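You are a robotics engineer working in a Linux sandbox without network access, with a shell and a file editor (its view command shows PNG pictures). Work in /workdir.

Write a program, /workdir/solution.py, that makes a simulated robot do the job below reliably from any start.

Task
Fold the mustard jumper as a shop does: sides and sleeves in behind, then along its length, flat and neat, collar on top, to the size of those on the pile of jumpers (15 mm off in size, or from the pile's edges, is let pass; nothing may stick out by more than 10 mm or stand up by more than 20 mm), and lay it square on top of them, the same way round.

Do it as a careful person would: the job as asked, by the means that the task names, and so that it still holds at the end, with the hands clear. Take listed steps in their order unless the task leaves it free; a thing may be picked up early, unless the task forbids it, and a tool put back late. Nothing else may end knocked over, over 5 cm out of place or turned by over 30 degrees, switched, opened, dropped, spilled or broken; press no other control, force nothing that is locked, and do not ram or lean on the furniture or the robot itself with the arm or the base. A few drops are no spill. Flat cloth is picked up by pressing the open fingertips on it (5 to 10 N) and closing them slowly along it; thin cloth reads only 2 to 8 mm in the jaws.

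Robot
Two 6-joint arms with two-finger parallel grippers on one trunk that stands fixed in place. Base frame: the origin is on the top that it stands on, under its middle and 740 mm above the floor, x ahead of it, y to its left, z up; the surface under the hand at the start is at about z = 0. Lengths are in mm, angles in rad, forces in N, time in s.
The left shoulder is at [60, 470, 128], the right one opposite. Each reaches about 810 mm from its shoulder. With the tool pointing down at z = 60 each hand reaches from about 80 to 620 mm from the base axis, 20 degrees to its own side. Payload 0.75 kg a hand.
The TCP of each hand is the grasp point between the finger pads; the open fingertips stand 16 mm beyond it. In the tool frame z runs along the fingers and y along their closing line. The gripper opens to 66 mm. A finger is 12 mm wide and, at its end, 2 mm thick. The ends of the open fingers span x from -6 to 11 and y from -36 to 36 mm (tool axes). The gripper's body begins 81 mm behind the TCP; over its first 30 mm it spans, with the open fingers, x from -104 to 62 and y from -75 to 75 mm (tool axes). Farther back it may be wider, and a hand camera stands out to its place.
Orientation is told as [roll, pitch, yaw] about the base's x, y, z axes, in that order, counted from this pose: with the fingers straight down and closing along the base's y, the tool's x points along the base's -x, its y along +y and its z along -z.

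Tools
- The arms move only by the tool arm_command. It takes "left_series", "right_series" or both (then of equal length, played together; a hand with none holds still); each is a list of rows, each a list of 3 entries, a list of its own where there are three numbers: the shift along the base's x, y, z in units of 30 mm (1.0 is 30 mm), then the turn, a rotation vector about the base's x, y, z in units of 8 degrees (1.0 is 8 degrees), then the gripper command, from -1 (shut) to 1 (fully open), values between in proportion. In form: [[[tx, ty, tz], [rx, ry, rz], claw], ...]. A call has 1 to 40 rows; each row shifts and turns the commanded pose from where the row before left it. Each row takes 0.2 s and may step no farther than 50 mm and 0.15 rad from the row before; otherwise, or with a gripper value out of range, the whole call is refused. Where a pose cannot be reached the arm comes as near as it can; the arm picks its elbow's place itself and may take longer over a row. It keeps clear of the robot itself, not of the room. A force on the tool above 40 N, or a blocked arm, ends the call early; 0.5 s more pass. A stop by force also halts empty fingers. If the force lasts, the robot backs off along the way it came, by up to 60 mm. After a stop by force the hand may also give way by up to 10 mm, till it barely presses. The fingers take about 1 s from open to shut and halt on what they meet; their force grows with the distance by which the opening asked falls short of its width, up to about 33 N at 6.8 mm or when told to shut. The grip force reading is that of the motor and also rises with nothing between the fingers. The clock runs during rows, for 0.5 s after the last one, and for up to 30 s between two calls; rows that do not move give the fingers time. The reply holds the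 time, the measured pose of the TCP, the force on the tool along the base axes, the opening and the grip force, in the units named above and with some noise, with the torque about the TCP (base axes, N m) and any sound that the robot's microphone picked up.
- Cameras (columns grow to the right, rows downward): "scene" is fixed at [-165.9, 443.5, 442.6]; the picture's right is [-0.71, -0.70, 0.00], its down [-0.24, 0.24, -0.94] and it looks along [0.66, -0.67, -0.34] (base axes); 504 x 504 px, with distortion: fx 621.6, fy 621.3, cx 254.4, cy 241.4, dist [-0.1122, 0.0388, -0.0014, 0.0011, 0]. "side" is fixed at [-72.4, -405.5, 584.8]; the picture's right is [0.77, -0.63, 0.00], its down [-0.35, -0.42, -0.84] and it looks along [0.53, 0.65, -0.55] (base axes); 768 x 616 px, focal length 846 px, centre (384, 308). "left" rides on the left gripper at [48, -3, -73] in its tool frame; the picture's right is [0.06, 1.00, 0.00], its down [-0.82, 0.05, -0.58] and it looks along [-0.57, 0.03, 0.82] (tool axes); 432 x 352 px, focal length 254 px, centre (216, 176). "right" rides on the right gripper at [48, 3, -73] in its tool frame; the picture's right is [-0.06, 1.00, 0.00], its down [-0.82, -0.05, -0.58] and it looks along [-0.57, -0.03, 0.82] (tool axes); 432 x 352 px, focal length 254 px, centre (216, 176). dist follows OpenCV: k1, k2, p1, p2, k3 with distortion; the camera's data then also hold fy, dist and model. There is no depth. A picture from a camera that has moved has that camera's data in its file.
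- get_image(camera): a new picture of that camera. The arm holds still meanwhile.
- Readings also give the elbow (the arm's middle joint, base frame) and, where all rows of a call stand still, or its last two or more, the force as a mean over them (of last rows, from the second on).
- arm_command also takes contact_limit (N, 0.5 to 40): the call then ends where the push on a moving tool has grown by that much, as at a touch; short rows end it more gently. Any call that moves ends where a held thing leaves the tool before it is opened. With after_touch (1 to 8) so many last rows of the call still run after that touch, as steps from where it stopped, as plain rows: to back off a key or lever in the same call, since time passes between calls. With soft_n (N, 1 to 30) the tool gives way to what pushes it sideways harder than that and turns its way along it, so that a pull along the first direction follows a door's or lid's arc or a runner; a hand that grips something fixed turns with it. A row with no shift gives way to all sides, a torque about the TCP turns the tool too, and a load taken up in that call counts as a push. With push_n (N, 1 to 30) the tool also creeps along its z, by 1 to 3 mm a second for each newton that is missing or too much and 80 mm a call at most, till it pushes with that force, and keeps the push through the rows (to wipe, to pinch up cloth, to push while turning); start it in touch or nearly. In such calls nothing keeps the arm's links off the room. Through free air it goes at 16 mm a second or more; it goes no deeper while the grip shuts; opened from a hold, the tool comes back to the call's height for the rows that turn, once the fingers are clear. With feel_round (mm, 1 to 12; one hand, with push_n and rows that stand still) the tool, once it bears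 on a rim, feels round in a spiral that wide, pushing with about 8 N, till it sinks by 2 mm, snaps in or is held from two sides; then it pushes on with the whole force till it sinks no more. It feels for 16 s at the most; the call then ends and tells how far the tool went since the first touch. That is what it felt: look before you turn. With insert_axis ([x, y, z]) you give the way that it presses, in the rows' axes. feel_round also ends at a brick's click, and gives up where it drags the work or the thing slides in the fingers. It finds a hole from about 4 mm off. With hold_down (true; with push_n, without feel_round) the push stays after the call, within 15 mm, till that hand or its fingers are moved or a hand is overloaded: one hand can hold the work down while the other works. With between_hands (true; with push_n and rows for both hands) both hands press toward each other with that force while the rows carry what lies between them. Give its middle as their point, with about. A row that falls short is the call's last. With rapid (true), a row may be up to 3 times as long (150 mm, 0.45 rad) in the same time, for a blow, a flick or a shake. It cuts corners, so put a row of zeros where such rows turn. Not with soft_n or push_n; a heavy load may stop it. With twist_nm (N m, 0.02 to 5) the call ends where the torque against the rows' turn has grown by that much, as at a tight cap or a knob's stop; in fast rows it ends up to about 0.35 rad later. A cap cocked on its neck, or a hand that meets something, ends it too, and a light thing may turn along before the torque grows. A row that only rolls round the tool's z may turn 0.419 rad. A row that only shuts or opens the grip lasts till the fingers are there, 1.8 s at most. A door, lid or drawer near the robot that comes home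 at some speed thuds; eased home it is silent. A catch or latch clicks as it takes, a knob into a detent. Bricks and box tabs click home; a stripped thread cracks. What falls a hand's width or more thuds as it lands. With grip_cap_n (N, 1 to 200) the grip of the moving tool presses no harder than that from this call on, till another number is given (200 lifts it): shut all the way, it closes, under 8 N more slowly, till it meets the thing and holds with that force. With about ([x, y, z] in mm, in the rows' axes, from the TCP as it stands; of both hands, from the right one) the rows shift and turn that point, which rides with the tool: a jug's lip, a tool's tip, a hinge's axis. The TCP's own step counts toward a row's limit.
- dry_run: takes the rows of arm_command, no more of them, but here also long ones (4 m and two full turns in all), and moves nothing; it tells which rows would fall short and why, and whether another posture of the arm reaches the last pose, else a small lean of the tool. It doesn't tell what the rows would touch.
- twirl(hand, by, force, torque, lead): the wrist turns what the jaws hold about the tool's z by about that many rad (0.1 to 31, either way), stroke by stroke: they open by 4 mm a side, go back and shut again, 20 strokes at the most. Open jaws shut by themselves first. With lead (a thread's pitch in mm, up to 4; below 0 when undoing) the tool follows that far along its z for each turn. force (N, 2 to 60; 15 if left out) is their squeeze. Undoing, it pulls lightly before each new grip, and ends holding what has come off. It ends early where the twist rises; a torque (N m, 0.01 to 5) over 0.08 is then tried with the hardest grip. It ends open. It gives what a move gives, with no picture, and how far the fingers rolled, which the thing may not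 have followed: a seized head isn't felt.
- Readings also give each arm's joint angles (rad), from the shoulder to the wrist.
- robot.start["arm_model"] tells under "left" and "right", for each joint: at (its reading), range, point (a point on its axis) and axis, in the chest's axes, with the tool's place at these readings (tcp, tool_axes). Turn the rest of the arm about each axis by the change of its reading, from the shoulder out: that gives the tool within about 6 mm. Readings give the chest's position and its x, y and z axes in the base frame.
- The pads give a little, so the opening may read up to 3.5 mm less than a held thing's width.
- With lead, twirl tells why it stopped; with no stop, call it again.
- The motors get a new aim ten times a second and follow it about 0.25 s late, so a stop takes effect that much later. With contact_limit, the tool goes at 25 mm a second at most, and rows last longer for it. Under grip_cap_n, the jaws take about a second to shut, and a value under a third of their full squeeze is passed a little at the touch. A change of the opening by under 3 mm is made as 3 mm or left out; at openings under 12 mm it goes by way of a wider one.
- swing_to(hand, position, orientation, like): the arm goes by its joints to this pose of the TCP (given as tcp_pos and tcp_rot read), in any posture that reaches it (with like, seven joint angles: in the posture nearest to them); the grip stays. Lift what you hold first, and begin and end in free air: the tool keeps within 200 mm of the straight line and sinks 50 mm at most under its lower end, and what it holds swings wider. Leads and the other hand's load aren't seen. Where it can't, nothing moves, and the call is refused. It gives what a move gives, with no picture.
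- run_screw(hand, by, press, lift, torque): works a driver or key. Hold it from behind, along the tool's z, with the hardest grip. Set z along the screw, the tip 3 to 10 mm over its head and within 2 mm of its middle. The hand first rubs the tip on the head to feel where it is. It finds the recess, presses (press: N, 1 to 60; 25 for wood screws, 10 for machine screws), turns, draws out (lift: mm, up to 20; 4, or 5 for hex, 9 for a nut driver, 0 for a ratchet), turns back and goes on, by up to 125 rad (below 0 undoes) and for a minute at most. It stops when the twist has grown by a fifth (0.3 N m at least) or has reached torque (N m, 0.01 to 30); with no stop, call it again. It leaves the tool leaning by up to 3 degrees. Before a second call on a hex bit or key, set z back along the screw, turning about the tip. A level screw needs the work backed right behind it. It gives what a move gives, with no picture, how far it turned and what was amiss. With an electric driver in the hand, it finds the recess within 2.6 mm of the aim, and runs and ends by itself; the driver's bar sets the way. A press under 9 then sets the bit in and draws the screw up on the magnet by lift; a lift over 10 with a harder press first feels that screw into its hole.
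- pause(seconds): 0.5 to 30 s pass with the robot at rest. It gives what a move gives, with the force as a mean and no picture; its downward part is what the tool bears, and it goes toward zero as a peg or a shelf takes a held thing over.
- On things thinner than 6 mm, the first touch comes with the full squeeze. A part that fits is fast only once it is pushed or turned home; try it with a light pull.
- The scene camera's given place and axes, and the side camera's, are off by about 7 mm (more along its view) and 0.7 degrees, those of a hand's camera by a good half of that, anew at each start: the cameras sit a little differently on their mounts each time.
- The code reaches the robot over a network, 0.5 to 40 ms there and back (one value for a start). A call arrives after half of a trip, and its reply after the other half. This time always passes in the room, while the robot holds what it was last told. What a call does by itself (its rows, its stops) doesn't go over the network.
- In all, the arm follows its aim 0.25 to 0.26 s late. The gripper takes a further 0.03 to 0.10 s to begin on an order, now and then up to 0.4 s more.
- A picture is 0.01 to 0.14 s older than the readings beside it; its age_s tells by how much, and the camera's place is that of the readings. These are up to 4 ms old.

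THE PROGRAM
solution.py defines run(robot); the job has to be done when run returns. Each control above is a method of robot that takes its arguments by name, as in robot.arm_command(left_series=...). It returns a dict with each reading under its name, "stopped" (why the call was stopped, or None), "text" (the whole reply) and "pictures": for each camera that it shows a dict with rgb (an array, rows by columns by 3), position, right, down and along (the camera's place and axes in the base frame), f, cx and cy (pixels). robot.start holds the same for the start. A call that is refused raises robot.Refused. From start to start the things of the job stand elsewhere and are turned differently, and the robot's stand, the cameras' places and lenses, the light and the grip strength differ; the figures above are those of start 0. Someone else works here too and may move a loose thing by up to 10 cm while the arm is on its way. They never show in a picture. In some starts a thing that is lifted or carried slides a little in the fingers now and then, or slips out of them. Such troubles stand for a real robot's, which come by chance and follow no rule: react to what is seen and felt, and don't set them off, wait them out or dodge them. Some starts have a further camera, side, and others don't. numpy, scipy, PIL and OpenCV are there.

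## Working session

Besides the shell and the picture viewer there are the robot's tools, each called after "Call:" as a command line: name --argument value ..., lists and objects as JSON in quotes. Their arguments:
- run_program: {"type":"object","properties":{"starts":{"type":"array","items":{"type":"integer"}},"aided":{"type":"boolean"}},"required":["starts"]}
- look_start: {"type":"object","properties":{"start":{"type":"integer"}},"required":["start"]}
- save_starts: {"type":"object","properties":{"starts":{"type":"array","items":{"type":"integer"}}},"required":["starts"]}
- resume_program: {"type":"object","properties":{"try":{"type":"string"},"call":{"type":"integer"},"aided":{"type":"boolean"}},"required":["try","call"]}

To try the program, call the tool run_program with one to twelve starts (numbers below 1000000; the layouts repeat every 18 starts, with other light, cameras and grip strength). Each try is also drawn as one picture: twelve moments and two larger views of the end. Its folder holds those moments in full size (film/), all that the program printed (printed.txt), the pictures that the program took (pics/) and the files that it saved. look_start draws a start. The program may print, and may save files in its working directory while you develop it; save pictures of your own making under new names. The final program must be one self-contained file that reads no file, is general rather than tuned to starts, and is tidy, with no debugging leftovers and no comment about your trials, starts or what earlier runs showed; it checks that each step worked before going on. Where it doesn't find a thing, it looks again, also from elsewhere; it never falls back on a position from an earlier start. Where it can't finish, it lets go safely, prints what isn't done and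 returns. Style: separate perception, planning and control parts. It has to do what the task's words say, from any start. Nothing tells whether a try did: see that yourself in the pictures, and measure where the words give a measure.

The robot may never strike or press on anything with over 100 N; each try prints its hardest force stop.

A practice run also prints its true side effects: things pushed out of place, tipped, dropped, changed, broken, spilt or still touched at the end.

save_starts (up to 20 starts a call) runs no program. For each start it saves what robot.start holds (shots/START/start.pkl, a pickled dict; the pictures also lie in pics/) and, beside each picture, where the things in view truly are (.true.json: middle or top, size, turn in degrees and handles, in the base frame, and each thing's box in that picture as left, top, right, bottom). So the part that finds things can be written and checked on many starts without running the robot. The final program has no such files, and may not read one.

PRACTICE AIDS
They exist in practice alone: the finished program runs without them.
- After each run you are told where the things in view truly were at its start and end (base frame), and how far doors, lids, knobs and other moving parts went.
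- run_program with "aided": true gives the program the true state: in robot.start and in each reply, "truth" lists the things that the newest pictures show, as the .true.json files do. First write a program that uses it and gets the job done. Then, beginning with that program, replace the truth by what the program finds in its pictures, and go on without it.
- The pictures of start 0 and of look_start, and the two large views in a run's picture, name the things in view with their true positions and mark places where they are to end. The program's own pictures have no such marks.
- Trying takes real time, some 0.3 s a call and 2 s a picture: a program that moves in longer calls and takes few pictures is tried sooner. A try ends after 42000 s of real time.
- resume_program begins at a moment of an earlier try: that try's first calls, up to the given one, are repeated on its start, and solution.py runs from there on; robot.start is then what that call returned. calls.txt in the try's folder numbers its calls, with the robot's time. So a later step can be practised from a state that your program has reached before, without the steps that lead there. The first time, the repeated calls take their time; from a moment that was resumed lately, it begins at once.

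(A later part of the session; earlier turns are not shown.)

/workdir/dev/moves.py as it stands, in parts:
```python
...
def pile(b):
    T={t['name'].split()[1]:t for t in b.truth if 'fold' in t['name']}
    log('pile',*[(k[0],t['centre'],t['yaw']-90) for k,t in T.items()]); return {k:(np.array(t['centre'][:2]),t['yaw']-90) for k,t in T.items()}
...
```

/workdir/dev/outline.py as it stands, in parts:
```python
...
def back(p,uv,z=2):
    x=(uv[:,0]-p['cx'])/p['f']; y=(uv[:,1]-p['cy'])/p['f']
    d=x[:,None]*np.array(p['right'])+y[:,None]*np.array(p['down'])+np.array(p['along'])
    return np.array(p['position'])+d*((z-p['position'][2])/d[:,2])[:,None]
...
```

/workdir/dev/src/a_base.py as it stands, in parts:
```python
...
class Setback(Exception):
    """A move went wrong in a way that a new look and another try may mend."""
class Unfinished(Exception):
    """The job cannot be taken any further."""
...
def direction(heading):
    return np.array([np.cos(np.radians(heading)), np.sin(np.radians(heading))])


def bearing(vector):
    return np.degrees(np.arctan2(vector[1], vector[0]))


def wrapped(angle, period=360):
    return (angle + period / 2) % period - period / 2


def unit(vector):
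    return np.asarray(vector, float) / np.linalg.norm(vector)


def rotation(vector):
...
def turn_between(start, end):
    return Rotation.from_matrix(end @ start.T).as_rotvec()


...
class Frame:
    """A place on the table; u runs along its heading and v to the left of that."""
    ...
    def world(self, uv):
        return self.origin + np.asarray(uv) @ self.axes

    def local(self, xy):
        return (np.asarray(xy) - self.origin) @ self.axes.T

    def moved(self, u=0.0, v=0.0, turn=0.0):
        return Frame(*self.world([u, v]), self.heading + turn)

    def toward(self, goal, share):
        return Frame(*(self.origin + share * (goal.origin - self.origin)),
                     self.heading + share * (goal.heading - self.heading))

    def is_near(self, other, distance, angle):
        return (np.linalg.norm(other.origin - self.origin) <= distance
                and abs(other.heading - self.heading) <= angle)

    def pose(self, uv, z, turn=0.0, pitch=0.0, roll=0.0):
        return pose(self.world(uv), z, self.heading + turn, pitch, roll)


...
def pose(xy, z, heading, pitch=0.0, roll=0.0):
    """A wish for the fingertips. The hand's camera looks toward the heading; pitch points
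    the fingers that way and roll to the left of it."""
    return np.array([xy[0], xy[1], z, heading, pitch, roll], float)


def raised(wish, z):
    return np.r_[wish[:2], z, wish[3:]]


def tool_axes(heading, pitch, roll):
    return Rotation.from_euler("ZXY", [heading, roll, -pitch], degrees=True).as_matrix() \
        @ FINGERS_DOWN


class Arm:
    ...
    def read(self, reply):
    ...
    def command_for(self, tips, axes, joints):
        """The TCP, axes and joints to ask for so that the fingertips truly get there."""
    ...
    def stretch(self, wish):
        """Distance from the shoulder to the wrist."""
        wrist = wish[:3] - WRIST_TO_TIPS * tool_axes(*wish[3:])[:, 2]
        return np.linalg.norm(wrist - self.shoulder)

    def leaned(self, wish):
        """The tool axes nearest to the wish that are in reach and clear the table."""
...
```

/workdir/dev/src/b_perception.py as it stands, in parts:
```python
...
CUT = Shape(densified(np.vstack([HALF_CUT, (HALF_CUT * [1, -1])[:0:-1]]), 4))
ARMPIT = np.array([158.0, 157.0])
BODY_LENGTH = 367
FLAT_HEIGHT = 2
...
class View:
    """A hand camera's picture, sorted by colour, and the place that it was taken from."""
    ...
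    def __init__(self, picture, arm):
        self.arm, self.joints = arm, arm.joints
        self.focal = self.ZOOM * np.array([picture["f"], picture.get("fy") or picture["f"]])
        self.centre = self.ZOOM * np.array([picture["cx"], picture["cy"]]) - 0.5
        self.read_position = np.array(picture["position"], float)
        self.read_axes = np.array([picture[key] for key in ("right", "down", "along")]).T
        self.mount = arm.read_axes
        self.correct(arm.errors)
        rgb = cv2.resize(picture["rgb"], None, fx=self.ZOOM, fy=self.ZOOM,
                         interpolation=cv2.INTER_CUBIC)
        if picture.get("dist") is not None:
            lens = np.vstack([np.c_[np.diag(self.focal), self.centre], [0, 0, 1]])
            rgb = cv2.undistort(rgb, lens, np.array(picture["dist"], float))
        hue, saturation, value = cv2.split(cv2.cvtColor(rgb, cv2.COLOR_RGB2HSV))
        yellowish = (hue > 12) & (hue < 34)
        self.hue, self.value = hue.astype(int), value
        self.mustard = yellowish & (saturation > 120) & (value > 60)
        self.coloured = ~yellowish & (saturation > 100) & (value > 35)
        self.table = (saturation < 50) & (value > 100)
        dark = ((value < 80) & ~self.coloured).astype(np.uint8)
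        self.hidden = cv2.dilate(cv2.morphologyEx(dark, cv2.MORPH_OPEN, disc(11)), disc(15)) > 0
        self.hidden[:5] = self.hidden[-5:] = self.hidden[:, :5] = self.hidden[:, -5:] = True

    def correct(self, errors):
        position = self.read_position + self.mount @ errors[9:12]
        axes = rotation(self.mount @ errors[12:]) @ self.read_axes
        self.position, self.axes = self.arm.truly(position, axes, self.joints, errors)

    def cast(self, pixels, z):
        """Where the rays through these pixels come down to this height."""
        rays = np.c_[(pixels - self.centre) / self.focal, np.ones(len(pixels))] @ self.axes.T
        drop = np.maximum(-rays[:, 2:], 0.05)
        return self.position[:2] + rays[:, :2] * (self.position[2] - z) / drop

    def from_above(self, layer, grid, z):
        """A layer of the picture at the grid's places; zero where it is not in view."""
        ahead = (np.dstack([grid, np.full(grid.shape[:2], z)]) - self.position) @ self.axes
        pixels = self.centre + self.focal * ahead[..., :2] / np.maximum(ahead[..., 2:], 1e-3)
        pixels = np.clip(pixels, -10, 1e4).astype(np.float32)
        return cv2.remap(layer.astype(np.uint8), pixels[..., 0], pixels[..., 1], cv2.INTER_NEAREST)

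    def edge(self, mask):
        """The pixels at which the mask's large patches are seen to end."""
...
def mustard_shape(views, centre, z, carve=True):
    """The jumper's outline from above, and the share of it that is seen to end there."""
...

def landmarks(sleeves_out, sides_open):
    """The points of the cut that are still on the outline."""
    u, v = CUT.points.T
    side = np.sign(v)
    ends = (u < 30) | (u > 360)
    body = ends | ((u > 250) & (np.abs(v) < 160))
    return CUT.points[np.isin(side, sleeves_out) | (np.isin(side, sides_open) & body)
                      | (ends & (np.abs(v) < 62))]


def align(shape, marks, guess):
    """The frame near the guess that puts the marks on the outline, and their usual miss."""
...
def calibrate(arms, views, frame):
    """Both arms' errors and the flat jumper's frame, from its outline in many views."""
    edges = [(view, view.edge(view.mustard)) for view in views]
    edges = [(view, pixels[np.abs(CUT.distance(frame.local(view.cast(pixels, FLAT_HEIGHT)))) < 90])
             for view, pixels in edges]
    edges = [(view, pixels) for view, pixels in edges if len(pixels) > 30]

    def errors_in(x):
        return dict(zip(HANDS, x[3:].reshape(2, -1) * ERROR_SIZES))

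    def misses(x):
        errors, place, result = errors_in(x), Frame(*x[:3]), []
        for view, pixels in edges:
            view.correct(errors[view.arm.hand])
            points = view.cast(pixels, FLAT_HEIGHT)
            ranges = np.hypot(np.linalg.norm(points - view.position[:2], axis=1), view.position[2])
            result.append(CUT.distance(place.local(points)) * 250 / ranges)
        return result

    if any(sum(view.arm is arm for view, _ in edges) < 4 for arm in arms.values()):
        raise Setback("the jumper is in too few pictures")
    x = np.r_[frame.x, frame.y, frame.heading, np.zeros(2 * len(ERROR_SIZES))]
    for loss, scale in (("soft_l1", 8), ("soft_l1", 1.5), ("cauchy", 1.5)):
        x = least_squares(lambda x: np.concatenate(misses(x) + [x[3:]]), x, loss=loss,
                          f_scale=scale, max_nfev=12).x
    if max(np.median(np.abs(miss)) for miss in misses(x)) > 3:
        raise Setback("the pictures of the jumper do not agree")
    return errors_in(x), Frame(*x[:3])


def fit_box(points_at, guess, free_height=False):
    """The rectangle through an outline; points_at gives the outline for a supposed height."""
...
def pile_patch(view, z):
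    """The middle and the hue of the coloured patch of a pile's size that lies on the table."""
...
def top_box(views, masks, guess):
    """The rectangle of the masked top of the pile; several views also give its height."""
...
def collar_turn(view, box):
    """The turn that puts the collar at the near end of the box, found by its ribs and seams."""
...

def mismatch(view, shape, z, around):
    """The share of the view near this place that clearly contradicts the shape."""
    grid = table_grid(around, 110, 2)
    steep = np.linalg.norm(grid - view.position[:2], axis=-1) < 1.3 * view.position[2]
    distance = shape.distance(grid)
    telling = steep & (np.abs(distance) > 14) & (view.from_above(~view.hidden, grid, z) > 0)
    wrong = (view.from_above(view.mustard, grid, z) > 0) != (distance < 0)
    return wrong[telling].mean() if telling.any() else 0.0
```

```bash
cd /workdir/dev/src
python3 - <<'E'
s=open('b_perception.py').read()
s=s.replace("(saturation < 50) & (value > 100)","(saturation < 60) & (value > 100)")
s=s.replace('''def landmarks(sleeves_out, sides_open):
    """The points of the cut that are still on the outline."""
    u, v = CUT.points.T
    side = np.sign(v)
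    ends = (u < 30) | (u > 360)
    body = ends | ((u > 250) & (np.abs(v) < 160))
    return CUT.points[np.isin(side, sleeves_out) | (np.isin(side, sides_open) & body)
                      | (ends & (np.abs(v) < 62))]
''','''def landmarks(open_sides):
    """The points of the cut that stay on the outline while these sides are not folded."""
    u, v = CUT.points.T
    ends = (u < 30) | (u > 360)
    body = ends | ((u > 250) & (np.abs(v) < 160))
    return CUT.points[(np.isin(np.sign(v), open_sides) & body) | (ends & (np.abs(v) < 62))]


def overhang(shape, frame, side):
    """How far the outline reaches out from the centre line."""
    return (side * frame.local(shape.points)[:, 1]).max()
''')
s=s.replace('''def mismatch(view, shape, z, around):
    """The share of the view near this place that clearly contradicts the shape."""''','''def mismatch(view, mask, shape, z, around):
    """The share of the mask near this place that clearly contradicts the shape."""''').replace("view.from_above(view.mustard, grid, z) > 0) != ","view.from_above(mask, grid, z) > 0) != ")
s=s.replace('''    def cast(self, pixels, z):''','''    def of_hue(self, hue):
        return self.coloured & (np.abs(wrapped(self.hue - hue, 180)) < 14)

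    def cast(self, pixels, z):''')
open('b_perception.py','w').write(s)
E
cat > c_planning.py <<'E'
# ---------------------------------------------------------------------------------------------
# Planning
# ---------------------------------------------------------------------------------------------

WORK_X = 140                    # where the neck lies best for both hands
PARKING = (295, -150)           # where the packet waits for the pile
LOADING = (335, 165)            # where both hands reach over the pile
SPLAY = 30                      # two hands that work side by side lean apart by this
SLEEVE_CREASE = -19             # its heading in the jumper's frame
FOLDED_SLEEVE_REACH = 220
STRIP_SPREAD = 10               # the strip widens by this when it is folded along its length
SHOULDER_SLACK, HEM_SLACK = 30, 26      # cloth that a side's crease and its pinch use up
LENGTH_SLACK = 44                       # the same for the fold along the length
PILE_RIM = 8                    # the pile's corners stand out beyond its outline
CALIBRATION_POSES = ((-90, 150, 260, 0, -15, -15), (-60, 130, 250, 50, -20, -20),
                     (-130, 120, 170, 10, 20, -20), (-70, 230, 230, -60, 0, 0),
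                     (70, 150, 200, -120, -10, 15), (20, 260, 150, -90, 15, 0))
LIFT = ((3, 40), (18, 90), (45, 140), (70, 180), (80, 215))
DRAPE = ((-162, 130, 0), (-112, 128, 6), (-62, 104, 14), (-32, 78, 20), (-12, 51, 26), (0, 25, 30))


@dataclass
class Carry:
    """Each hand pinches at the first pose of its way and lets go at the last."""
    ways: dict
    opening: float
    withdraw: tuple = (0, 0)


def mirrored(wish, side):
    return np.asarray(wish, float) * [1, side, 1, side, 1, side]


def calibration_poses(centre):
    return [{hand: mirrored(wish, SIDE[hand]) + [centre[0], centre[1] / 2, 0, 0, 0, 0]
             for hand in HANDS} for wish in CALIBRATION_POSES]


def survey_pose(arm, frame, half_width):
    """Above the hand's own edge of the jumper, or as near to that as the arm reaches."""
    side = SIDE[arm.hand]
    wish = frame.pose((0, side * half_width), 330, -side * 90, -5)
    while arm.stretch(wish) > EASY_REACH - 5 and wish[2] > 200:
        wish += [0, 8 * np.sign(arm.shoulder[1] - wish[1]), -6, 0, 0, 0]
    return wish


def aside_pose(hand, middle_y):
    return pose((290, middle_y + SIDE[hand] * 360), 260, -SIDE[hand] * 90)


def overhead_poses(arm, frame, z, offsets, half_size=135):
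    """Poses with the camera at these offsets over the frame and all round it in view."""
    def poses(heading):
        for offset in offsets:
            pitch = -np.degrees(np.arctan2(half_size + offset, z - 90))
            camera = np.r_[frame.origin + offset * direction(heading), z]
            tips = camera + tool_axes(heading, pitch, 0) @ CAMERA_TO_TIPS
            yield pose(tips, tips[2], heading, pitch)

    def awkwardness(heading):
        twist = abs(heading - bearing(frame.origin - arm.shoulder[:2]))
        return (max(max(arm.stretch(wish) for wish in poses(heading)), EASY_REACH - 15)
                + 0.02 * abs(heading) + 10 * max(0, twist - 140))

    return list(poses(min((frame.heading + turn for turn in (-180, -90, 0, 90)), key=awkwardness)))


def arch(start, end, height, power, count):
    """A way over a crease, flatter than a half circle so that the cloth stays slack."""
    angles = np.linspace(0, np.pi, count + 1)
    radii = (np.abs(np.cos(angles)) ** power + np.sin(angles) ** power) ** (-1 / power)
    way = np.linspace(start, end, count + 1)
    way[:, :2] = (start[:2] + end[:2]) / 2 - np.outer(radii * np.cos(angles), (end - start)[:2] / 2)
    way[:, 2] += height * radii * np.sin(angles)
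    return way


def sleeve_fold(shape, frame, side):
    """The cuff goes across the back, over a crease through the armpit."""
    points = frame.local(shape.points) * [1, side]
    points = points[points[:, 1] > FOLDED_SLEEVE_REACH - 10]
    root = ARMPIT + [-48, 18]
    lengths = np.linalg.norm(points - root, axis=1)
    cuff = points[lengths > lengths.max() - 8].mean(axis=0)
    pick = cuff - 7 * unit(cuff - root)
    normal = direction(SLEEVE_CREASE + 90)
    span = 2 * (pick - ARMPIT) @ normal - 14
    place = pick - span * normal
    way = arch(frame.pose(pick * [1, side], 4, -side * 40),
               frame.pose(place * [1, side], 10, side * (40 + 2 * SLEEVE_CREASE)),
               span / 2 - 8, 1.5, 14)
    return Carry({HAND_ON[side]: way}, 30)


def side_fold(shape, frame, side, crease_at):
    """The far hand takes the shoulder, the near one the waist; crease_at(u) is the crease's v."""
    points = frame.local(shape.points) * [1, side]
    diagonal = direction(135)
    shoulder = points[np.argmax(points @ diagonal)] - 11 * diagonal
    waist = np.array([325, (side * shape.across(frame, 325)).max() - 9])
    ways = {}
    for hand, (u, v), turn, slack in ((HAND_ON[-side], shoulder, 45, SHOULDER_SLACK),
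                                      (HAND_ON[side], waist, 0, HEM_SLACK)):
        span = 2 * (v - crease_at(u)) - slack
        ways[hand] = arch(frame.pose((u, side * v), 4, side * turn),
                          frame.pose((u, side * (v - span)), 14, side * turn),
                          0.4 * span, 1.6, 10)
    return Carry(ways, 30)


def length_fold(shape, frame, length):
    """Both corners of the hem go up to the collar."""
    top = frame.local(shape.points)[:, 0].min()
    edges = shape.across(frame, 340)
    ways = {}
    for hand, side in SIDE.items():
        v = side * ((side * edges).max() - 16)
        hem = shape.along(frame, v)[1] - 9
        span = 2 * (hem - top - length) + 18 - LENGTH_SLACK + 20
        ways[hand] = arch(frame.pose((hem, v), 4, -side * 90, SPLAY),
                          frame.pose((hem - span, v), 28, -side * 90, SPLAY),
                          0.44 * span, 1.5, 16)
    return Carry(ways, 32)


def gliding(start, goal, grips, z):
    """Ways for hands that stay at their (u, v) while the frame goes from start to goal."""
    count = int(max(np.linalg.norm(goal.origin - start.origin) / 15,
                    abs(goal.heading - start.heading) / 5)) + 2
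    frames = [start.toward(goal, share) for share in np.linspace(0, 1, count)]
    return {hand: np.array([frame.pose(uv, z, turn, pitch) for frame in frames])
            for hand, (uv, turn, pitch) in grips.items()}


def side_by_side(u, v, half_gap):
    return {hand: ((u, v + side * half_gap), -side * 90, SPLAY) for hand, side in SIDE.items()}


def pull(shape, frame, goal):
    """Two pressing hands draw the jumper toward the goal by its leading edge."""
    along, across = frame.local(goal.origin)
    if abs(along) > max(0.8 * abs(across), 20):
        u = 65 if along < 0 else 310
        grips = side_by_side(u, shape.across(frame, u).mean(), 65)
        goal = frame.moved(along, np.clip(across, -0.7 * abs(along), 0.7 * abs(along)),
                           goal.heading - frame.heading)
    else:
        side = 1 if across > 0 else -1
        v = side * (min((side * shape.across(frame, u)).max() for u in (90, 280)) - 40)
        far = 1 if frame.toward(goal, 0.5).world((280, v))[1] > 0 else -1
        grips = {HAND_ON[far]: ((280, v), -far * 90, 20), HAND_ON[-far]: ((90, v), far * 90, 20)}
    return gliding(frame, goal, grips, 8), goal


def turning_stroke(packet, goal):
    """Two pressing hands take the packet toward the goal, by a quarter turn at the most."""
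    strokes = np.ceil(max(abs(goal.heading - packet.heading), 1) / 90)
    end = packet.toward(goal, 1 / strokes)
    end = replace(end, x=max(end.x, goal.x))
    turn = end.heading - packet.heading
    return gliding(replace(packet, heading=-turn / 2), replace(end, heading=turn / 2),
                   side_by_side(0, 0, 58), 22), end


def push_offset(length, crab, turn):
    """How far beside the middle of its face a pile must be pushed to go this way."""
    return abs(92 * np.sin(np.radians(crab)) + 7000 * np.radians(turn) / length)


def loading_place(home):
    """The pile's frame for loading, turned so that one push takes it home again."""
    chord = home.origin - LOADING

    def trouble(heading):
        crab = bearing(chord) - 90 - (heading + home.heading) / 2
        return push_offset(np.linalg.norm(chord), crab, home.heading - heading) \
            + 0.5 * abs(heading + 12)

    return Frame(*LOADING, min(range(-25, 6), key=trouble))


def pile_push(start, goal, half_size):
    """The left hand's way along one face of the pile, and where that takes the pile."""
    chord = goal.origin - start.origin
    length, turn = np.linalg.norm(chord), goal.heading - start.heading
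    course = wrapped(bearing(chord) - start.heading - turn / 2)
    face = 90 * round(course / 90)
    crab = course - face
    share = min(1, 24 / max(push_offset(length, crab, turn), 1e-6))
    length *= np.cos(np.radians(crab * (1 - share)))
    crab, turn = crab * share, turn * share
    count = int(length / 15) + 1
    frames = [start]
    for _ in range(count):
        step = direction(face + crab + turn / count / 2) * length / count
        frames.append(frames[-1].moved(*step, turn / count))
    behind = -direction(face) * half_size
    lean = (face, 32) if face in (0, -90) else (face - 180 * np.sign(face), -32)
    way = [frame.pose(behind, 6, *lean) for frame in frames]
    clear = [frame.pose(behind - 28 * direction(face), 6, *lean) for frame in (start, frames[-1])]
    return np.array([clear[0], *way, clear[1]]), frames[-1]


def transfer(shape, packet, pile, pile_top):
    """The packet hangs from its fold and is trailed over the pile, collar first."""
    frame = packet.frame
    edges = shape.across(frame, -packet.length / 2 + 25)
    middle, half_gap = edges.mean(), np.ptp(edges) / 2 - 20
    release = packet.length / 2 - 27
    hanging = pile_top + packet.length + 20
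    ways = {}
    for hand, side in SIDE.items():
        v = middle + side * half_gap
        fold = shape.along(frame, v)[0] + 13
        way = [frame.pose((fold + u, v), z, -side * 90, SPLAY)
               for u, z in ((0, 6), *LIFT, (80, hanging))]
        course = [(-135, hanging, 0), (-135, pile_top + 140, 0)]
        course += [(release + u, pile_top + z, trail) for u, z, trail in DRAPE]
        way += [pile.pose((u, side * half_gap), z, -side * 90, SPLAY, -side * trail)
                for u, z, trail in course]
        ways[hand] = np.array(way)
    return Carry(ways, 46, 26 * direction(pile.heading))


E
cat > d_control.py <<'E'
# ---------------------------------------------------------------------------------------------
# Control
# ---------------------------------------------------------------------------------------------

ROW_SHIFT, ROW_TURN, ROWS_PER_CALL = 49, 0.147, 40
SHIFT_UNIT, TURN_UNIT = 30, np.radians(8)
CLEAR_HEIGHT = 130
HOVER = 75
EMPTY_GAP = 0.9


class Hands:
    """Moves the true fingertips of both arms."""

    def __init__(self, robot):
        self.robot = robot
        self.arms = {hand: Arm(robot.start, hand) for hand in HANDS}
        self.opening = dict.fromkeys(HANDS, FULL_OPENING)
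        self.aim, self.command, self.trim = {}, {}, {}
        for hand in HANDS:
            self.take_stock(hand)

    def take_stock(self, hand):
        """Aim and command start afresh from where the hand is."""
        arm = self.arms[hand]
        heading, roll, pitch = Rotation.from_matrix(arm.axes @ FINGERS_DOWN).as_euler("ZXY", True)
        known = self.aim[hand][3] if hand in self.aim else 0
        self.aim[hand] = pose(arm.tips, arm.tips[2], known + wrapped(heading - known), -pitch, roll)
        self.command[hand] = (arm.read_tcp, arm.read_axes)
        self.trim[hand] = np.zeros(6)

    def look(self, hand):
        return View(self.robot.get_image(camera=hand)["pictures"][hand], self.arms[hand])

    def move(self, ways, step=45, opening=None, hold=0):
        """The hands pass their waypoints together."""
        ways = {hand: np.vstack([self.aim[hand], way]) for hand, way in ways.items()}
        legs = np.diff(np.array(list(ways.values())), axis=1)
        counts = np.maximum(np.linalg.norm(legs[..., :3], axis=-1) / step,
                            np.linalg.norm(legs[..., 3:], axis=-1) / 8).max(axis=0)
        counts = np.maximum(np.ceil(counts - 1e-6), 1).astype(int)
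        stations = np.concatenate([leg + np.arange(1, n + 1) / n for leg, n in enumerate(counts)])
        stations = np.r_[stations, [stations[-1]] * hold]
        commands = {}
        for hand, way in ways.items():
            wishes = np.array([np.interp(stations, range(len(way)), part) for part in way.T]).T
            commands[hand] = self._commands(hand, wishes)
            self.aim[hand] = way[-1]
            if opening is not None:
                self.opening[hand] = opening
        self._play(commands)

    def _commands(self, hand, wishes):
        arm, trim = self.arms[hand], self.trim[hand]
        joints, commands = arm.joints, []
        for wish in wishes:
            tcp, axes, joints = arm.command_for(wish[:3], arm.leaned(wish), joints)
            commands.append((tcp + trim[:3], rotation(trim[3:]) @ axes))
        return commands

    def _play(self, commands):
        rows = []
        for targets in zip(*commands.values()):
            steps = {hand: (tcp - self.command[hand][0], turn_between(self.command[hand][1], axes))
                     for hand, (tcp, axes) in zip(commands, targets)}
            parts = int(max(max(np.linalg.norm(shift) / ROW_SHIFT, np.linalg.norm(turn) / ROW_TURN)
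                            for shift, turn in steps.values())) + 1
            row = {}
            for hand, (shift, turn) in steps.items():
                if np.linalg.norm(shift) < 0.3 and np.linalg.norm(turn) < 0.002:
                    shift, turn = np.zeros(3), np.zeros(3)
                tcp, axes = self.command[hand]
                self.command[hand] = (tcp + shift, rotation(turn) @ axes)
                row[hand] = [(shift / parts / SHIFT_UNIT).tolist(),
                             (turn / parts / TURN_UNIT).tolist(),
                             2 * self.opening[hand] / FULL_OPENING - 1]
            rows += [row] * parts
        for first in range(0, len(rows), ROWS_PER_CALL):
            self._send({hand + "_series": [row[hand] for row in rows[first:first + ROWS_PER_CALL]]
                        for hand in commands})
        if any(np.linalg.norm(self.command[h][0] - self.arms[h].read_tcp) > 45 for h in commands):
            self._give_up("a hand fell short of its aim")

    def _send(self, series):
        try:
            reply = self.robot.arm_command(**series)
        except self.robot.Refused as refusal:
            self._give_up(f"a move was refused: {refusal}")
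        for arm in self.arms.values():
            arm.read(reply)
        if reply["stopped"]:
            self._give_up(f"a move was stopped: {reply['stopped']}")

    def _give_up(self, reason):
        for hand in HANDS:
            self.take_stock(hand)
        raise Setback(reason)

    def travel(self, goals, hold=0):
        """Up into free air, then to the goals with open fingers."""
        self.move({hand: [raised(self.aim[hand], max(self.aim[hand][2], CLEAR_HEIGHT)), goal]
                   for hand, goal in goals.items()} if self._low(goals) else goals,
                  opening=FULL_OPENING, hold=hold)

    def _low(self, hands):
        return any(self.aim[hand][2] < CLEAR_HEIGHT for hand in hands)

    def grip(self, hands, opening):
        self.move({hand: self.aim[hand] for hand in hands}, opening=opening)

    def settle(self, hands):
        """Trim away the soft joints' miss over the table."""
        for _ in range(3):
            late = {}
            for hand in hands:
                arm, aim = self.arms[hand], self.aim[hand]
                axes = arm.leaned(aim)
                turn = turn_between(arm.axes, axes)
                if np.linalg.norm((aim[:3] - arm.tips)[:2]) > 1.5 or np.linalg.norm(turn) > 0.03:
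                    shift = (aim[:3] - arm.tips + (arm.axes - axes) @ FINGERTIPS) * [1, 1, 0]
                    limit = np.repeat([15, 0.06], 3)
                    self.trim[hand] = np.clip(self.trim[hand] + np.r_[shift, 0.7 * turn],
                                              -limit, limit)
                    late[hand] = aim
            if not late:
                return
            self.move(late)

    def press(self, goals, force, opening):
        """From above the goals, the fingertips come down till they press with this force."""
        self.move({hand: raised(goal, goal[2] + 14) for hand, goal in goals.items()}, step=22,
                  opening=opening)
        self.settle(goals)
        free = {hand: self.arms[hand].support for hand in goals}
        self.move({hand: raised(goal, goal[2] + 1) for hand, goal in goals.items()}, step=7)
        while True:
            lower = {}
            for hand, goal in goals.items():
                arm, aim = self.arms[hand], self.aim[hand]
                if (arm.support - free[hand] < force and arm.tips[2] - aim[2] < 14 + force
                        and aim[2] > goal[2] - 35):
                    step = np.interp(np.linalg.norm(arm.tips - arm.shoulder), [380, 600], [2.5, 6])
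                    lower[hand] = raised(aim, aim[2] - step)
            if not lower:
                return
            self.move(lower)

    def holding(self, hands):
        return all(self.arms[hand].gap > EMPTY_GAP for hand in hands)

    def carry(self, plan, force):
        """Pinch the cloth, take it along the ways and let go; after a mishap, put it back."""
        self.press({hand: way[0] for hand, way in plan.ways.items()}, force, plan.opening)
        self.grip(plan.ways, 0)
        self.grip(plan.ways, 0)
        if not self.holding(plan.ways):
            raise Setback("the fingers missed the cloth")
        for hand, way in plan.ways.items():
            self.aim[hand] = way[0]
        try:
            self.move({hand: way[1:] for hand, way in plan.ways.items()}, step=25)
            if not self.holding(plan.ways):
                raise Setback("the cloth slipped out of the fingers")
        except Setback:
            self._retrace(plan.ways)
            raise
        self.let_go(plan.ways, 0.7 * plan.opening, plan.withdraw)

    def _retrace(self, ways):
        if any(self.holding([hand]) for hand in ways):
            misses = sum(np.linalg.norm(way[:, :3] - self.arms[hand].tips, axis=1)
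                         for hand, way in ways.items())
            self.move({hand: way[misses.argmin()::-1] for hand, way in ways.items()}, step=25)

    def let_go(self, hands, opening=30, withdraw=(0, 0)):
        self.grip(hands, opening)
        self.move({hand: self.aim[hand] + [[*withdraw, 18, 0, 0, 0], [*withdraw, 65, 0, 0, 0]]
                   for hand in hands}, step=17)

    def drag(self, ways, force):
        """Press on something with open fingertips and slide it along the ways."""
        self.press({hand: way[0] for hand, way in ways.items()}, force, FULL_OPENING)
        self.move({hand: [raised(wish, self.aim[hand][2]) for wish in way[1:]]
                   for hand, way in ways.items()}, step=18)
        self.move({hand: raised(way[-1], way[-1][2] + 60) for hand, way in ways.items()}, step=20)

    def shove(self, hand, way):
        """Push along the way with the open fingertips just clear of the table."""
        arm = self.arms[hand]
        self.travel({hand: raised(way[0], CLEAR_HEIGHT + 40)})
        self.press({hand: way[0]}, 4, FULL_OPENING)
        level = z = arm.tips[2] + 2
        for first in range(1, len(way) - 1, 3):
            self.move({hand: [raised(wish, z) for wish in way[first:-1][:3]]}, step=16)
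            z -= np.clip(0.7 * (arm.tips[2] - level), -3, 4)
        self.move({hand: [raised(way[-1], level + 10), raised(way[-1], CLEAR_HEIGHT + 40)]}, step=25)


E
cat > e_job.py <<'E'
# ---------------------------------------------------------------------------------------------
# The job
# ---------------------------------------------------------------------------------------------

TRIES = 4
PINCH_FORCE, DRAG_FORCE, PILE_FORCE = 6, 5, 14
PACKET_HEIGHT = 12
PILE_GUESSES = ((390, 520), (390, 340), (300, 620), (470, 600))


class Job:
    def __init__(self, robot):
        self.hands = Hands(robot)
        self.frame = None           # the jumper's: at the neck, later in the packet's middle
        self.shape = None           # its outline, as long as nothing has touched it
        self.sleeves_out = [1, -1]
        self.open_sides = [1, -1]
        self.packet = None
        self.pile = self.pile_hue = self.pile_top = self.size = None
        self.home = None            # where the pile stood, once it has been moved
        self.loaded = False
        self.flaws = []

    def steps(self):
        return [("find the jumper", self.calibrate),
                ("measure the pile", self.measure_pile),
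                ("fold the left sleeve", lambda: self.fold_sleeve(1)),
                ("fold the right sleeve", lambda: self.fold_sleeve(-1)),
                ("fold the first side", self.fold_side),
                ("fold the second side", self.fold_side),
                ("fold it along its length", self.fold_length),
                ("turn the packet", self.turn_packet),
                ("bring the pile nearer", self.fetch_pile),
                ("lay the packet on the pile", self.lay_on_pile),
                ("square it on the pile", self.square_on_pile)]

    def persist(self, step):
        """Run a step; after a setback, let go, look afresh and run it again."""
        for tries_left in reversed(range(TRIES)):
            try:
                return step()
            except Setback as setback:
                self.shape = None
                self.free_hands()
                if not tries_left:
                    raise Unfinished(str(setback)) from None

    def free_hands(self):
        for _ in range(TRIES):
            low = [hand for hand in HANDS if self.hands.aim[hand][2] < CLEAR_HEIGHT
                   or self.hands.opening[hand] < FULL_OPENING]
            try:
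                if low:
                    self.hands.let_go(low, FULL_OPENING)
                return
            except Setback:
                continue

    # Looking

    def survey(self, centre, half_widths, z):
        """The jumper's whole outline; if need be, look again from elsewhere."""
        for wider in (0, 50, 130):
            self.hands.travel({hand: survey_pose(arm, centre, half_widths[SIDE[hand]] + wider)
                               for hand, arm in self.hands.arms.items()}, hold=1)
            shape, seen = mustard_shape([self.hands.look(hand) for hand in HANDS], centre.origin, z)
            if seen > 0.85:
                return shape
            if shape:
                centre = Frame(*shape.centroid, centre.heading)
        raise Setback("the jumper is not wholly in view")

    def look_at_jumper(self):
        if self.shape:
            return
        half_widths = {side: 330 if side in self.sleeves_out else 170 if side in self.open_sides
                       else 130 for side in (1, -1)}
        shape = self.survey(self.frame.moved(180), half_widths, 4 if self.open_sides else 8)
        if self.open_sides:
            self.frame, miss = align(shape, landmarks(self.open_sides), self.frame)
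            if miss > 8:
                raise Setback("the jumper does not lie flat")
        else:
            strip = fit_box(lambda z: shape.points, Box(self.frame, 0, 0, 0)).frame
            self.frame = strip.moved(shape.along(strip, 0)[1] - BODY_LENGTH)
        self.shape = shape

    def look_at_packet(self):
        if not self.shape:
            upright = replace(self.frame, heading=0)
            self.shape = self.survey(upright, {1: 130, -1: 130}, PACKET_HEIGHT)
            self.packet = fit_box(lambda z: self.shape.points, Box(self.frame, 0, 0, 0))
            self.frame = self.packet.frame

    def look_down(self, frame, z, offsets, half_size=135):
        views = []
        for wish in overhead_poses(self.hands.arms["left"], frame, z, offsets, half_size):
            self.hands.travel({"left": wish}, hold=1)
            views.append(self.hands.look("left"))
        return views

    def find_pile(self):
        for place in PILE_GUESSES:
            view, = self.look_down(Frame(*place, 0), 450, [-40], 200)
            centre, hue = pile_patch(view, 60)
            if centre is not None:
                self.pile_hue = hue
                box = top_box([view], [view.of_hue(hue)], Box(Frame(*centre, 0), 0, 0, 60))
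                if box:
                    return box
        raise Setback("the pile is not in view")

    def look_at_pile(self, offsets=(0,)):
        """The top of the pile, seen from right above it."""
        guess = self.pile or self.find_pile()
        for _ in range(3):
            views = self.look_down(guess.frame, guess.height + 315, offsets)
            masks = [view.mustard if self.loaded else view.of_hue(self.pile_hue) for view in views]
            box = top_box(views, masks, guess)
            if box and box.frame.is_near(guess.frame, 35, 45) and min(box.length, box.width) > 120:
                return box, views
            if not box and self.loaded:
                break
            guess = replace(guess, frame=(box or self.find_pile()).frame)
        raise Setback("the top of the pile is not in view")

    def approach(self, ways, mask_of, shape, z):
        """Hover over the ways' starts and make sure that the thing is still there."""
        self.hands.travel({hand: raised(way[0], way[0][2] + HOVER) for hand, way in ways.items()},
                          hold=1)
        for hand, way in ways.items():
            view = self.hands.look(hand)
            if mismatch(view, mask_of(view), shape, z, way[0][:2]) > 0.1:
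                raise Setback("the work is no longer where it was seen")

    # Handling

    def stand_aside(self, hand, middle_y):
        self.hands.travel({hand: aside_pose(hand, middle_y)})

    def carry(self, plan):
        self.approach(plan.ways, lambda view: view.mustard, self.shape, 8)
        self.shape = None
        self.hands.carry(plan, PINCH_FORCE)

    def drag(self, ways, goal):
        self.approach(ways, lambda view: view.mustard, self.shape, 8)
        self.shape = None
        self.hands.drag(ways, DRAG_FORCE)
        self.frame = goal

    def bring_to(self, goal, y_tolerance):
        for _ in range(3):
            self.look_at_jumper()
            if (abs(self.frame.x - goal.x) < 28 and abs(self.frame.y - goal.y) < y_tolerance
                    and abs(self.frame.heading - goal.heading) < 7):
                return
            self.drag(*pull(self.shape, self.frame, goal))
        self.look_at_jumper()

    # Steps

    def calibrate(self):
        """Find the flat jumper, and learn the arms' errors from its known outline."""
        for centre in (Frame(350, -40, 0), Frame(260, -40, 0), Frame(430, -100, 0)):
            self.hands.travel({hand: survey_pose(arm, centre, 300)
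                               for hand, arm in self.hands.arms.items()}, hold=1)
            views = [self.hands.look(hand) for hand in HANDS]
            shape, _ = mustard_shape(views, centre.origin, FLAT_HEIGHT, carve=False)
            if shape:
                break
        else:
            raise Setback("no mustard jumper is in view")
        frame, _ = align(shape, CUT.points, Frame(*(shape.centroid - CUT.centroid), 0))
        for goals in calibration_poses(frame.world((180, 0))):
            self.hands.travel(goals, hold=1)
            views += [self.hands.look(hand) for hand in HANDS]
        errors, self.frame = calibrate(self.hands.arms, views, frame)
        for hand, arm in self.hands.arms.items():
            arm.correct(errors[hand])

    def measure_pile(self):
        self.pile = None
        self.pile, views = self.look_at_pile((-100, 25))
        if collar_turn(views[-1], self.pile) != 0:
            raise Setback("the pile's collar does not face the robot")
        self.size = np.array([self.pile.length, self.pile.width]) + PILE_RIM
        self.pile_top = self.pile.height + 13

    def fold_sleeve(self, side):
        self.look_at_jumper()
        if overhang(self.shape, self.frame, side) > FOLDED_SLEEVE_REACH:
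            self.stand_aside(HAND_ON[-side], self.frame.y)
            self.carry(sleeve_fold(self.shape, self.frame, side))
            self.look_at_jumper()
        if overhang(self.shape, self.frame, side) > FOLDED_SLEEVE_REACH:
            raise Setback("the sleeve still lies out")
        self.sleeves_out.remove(side)

    def fold_side(self):
        """The side that lies nearer to the middle of the table goes first."""
        self.look_at_jumper()
        side = min(self.open_sides, key=lambda side: side * (self.frame.y - 8))
        self.bring_to(Frame(WORK_X, -side * 30, 0), 32)
        width = self.size[1] - STRIP_SPREAD

        def crease_at(u):
            if -side in self.open_sides:
                return width / 2
            return width + (side * self.shape.across(self.frame, u)).min()

        self.carry(side_fold(self.shape, self.frame, side, crease_at))
        self.open_sides.remove(side)
        try:
            self.persist(self.look_at_jumper)
            if np.ptp(self.shape.across(self.frame, 250)) > 265 - 50 * (not self.open_sides):
                raise Setback("the side did not stay folded")
        except Setback:
            self.open_sides.append(side)
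            raise

    def fold_length(self):
        self.bring_to(Frame(WORK_X, 0, 0), 60)
        neck = self.frame
        self.carry(length_fold(self.shape, neck, self.size[0]))
        self.frame = neck.moved(85, turn=-180)
        self.persist(self.look_at_packet)
        if self.packet.length > 0.75 * BODY_LENGTH:
            self.frame = neck
            raise Setback("the hem did not stay on the collar")

    def turn_packet(self):
        goal = Frame(*PARKING, loading_place(self.pile.frame).heading - 10)
        for _ in range(4):
            self.look_at_packet()
            if self.frame.is_near(goal, 40, 22):
                return
            self.drag(*turning_stroke(self.frame, goal))
        raise Setback("the packet does not follow the hands")

    def fetch_pile(self):
        self.stand_aside("right", 0)
        for _ in range(3):
            self.pile, _ = self.look_at_pile()
            start = self.pile.frame
            goal = loading_place(self.home or start)
            if start.is_near(goal, 25, 12):
                return
            ways = gliding(start, goal, {"left": ((0, 0), 0, 0)}, self.pile_top)
            self.approach(ways, lambda view: view.of_hue(self.pile_hue), self.pile,
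                          self.pile.height)
            self.home = self.home or start
            self.hands.drag(ways, PILE_FORCE)
            self.pile = replace(self.pile, frame=goal)
        raise Setback("the pile does not follow the hand")

    def lay_on_pile(self):
        self.shape = None
        self.fetch_pile()
        self.turn_packet()
        self.carry(transfer(self.shape, self.packet, self.pile.frame, self.pile_top))
        self.loaded = True

    def square_on_pile(self):
        self.stand_aside("right", 100)
        below = self.pile.frame
        self.pile = replace(self.pile, height=self.pile_top + 15)
        for _ in range(3):
            laid, _ = self.look_at_pile((-100, 25))
            if laid.frame.is_near(below, 7, 4):
                return
            ways = gliding(laid.frame, below, side_by_side(0, 0, 55), self.pile_top + 28)
            self.hands.travel({hand: raised(way[0], way[0][2] + HOVER)
                               for hand, way in ways.items()})
            self.hands.drag(ways, 3)
            self.stand_aside("right", 100)
        self.flaws.append("the jumper may not lie square on the pile")

    def return_pile(self):
        self.stand_aside("right", 0)
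        for _ in range(5):
            self.pile = replace(self.pile, frame=self.look_at_pile()[0].frame)
            if self.pile.frame.is_near(self.home, 25, 15):
                return
            way, reached = pile_push(self.pile.frame, self.home, self.size[1] / 2 + 16)
            self.hands.shove("left", way)
            self.pile = replace(self.pile, frame=reached)
        raise Setback("the pile does not go back to its place")

    def clear_hands(self):
        self.hands.travel({hand: aside_pose(hand, 0) for hand in HANDS})

    def run(self):
        steps = self.steps()
        for index, (name, step) in enumerate(steps):
            if not self.attempt(name, step):
                self.flaws += [f"not begun: {later}" for later, _ in steps[index + 1:]]
                break
        if self.home:
            self.attempt("put the pile back", self.return_pile)
        self.attempt("clear the hands", self.clear_hands)
        print("\n".join(self.flaws) or "The jumper lies folded on the pile.")

    def attempt(self, name, step):
        try:
            self.persist(step)
        except Unfinished as reason:
            self.flaws.append(f"could not {name}: {reason}")
            return False
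        return True


def run(robot):
    Job(robot).run()
E
cat > ../build.sh <<'E'
#!/bin/bash
cat /workdir/dev/src/[a-e]_*.py > /workdir/dev/fold.py
E
chmod +x ../build.sh; ../build.sh; wc -l ../fold.py; cd /tmp; python3 -c "
import sys; sys.path.insert(0,'/workdir/dev'); import fold; print(fold.CUT.centroid, len(fold.CUT.points))"
```

```text
1257 ../fold.py
[ 1.78995062e+02 -3.55986633e-02] 577
```

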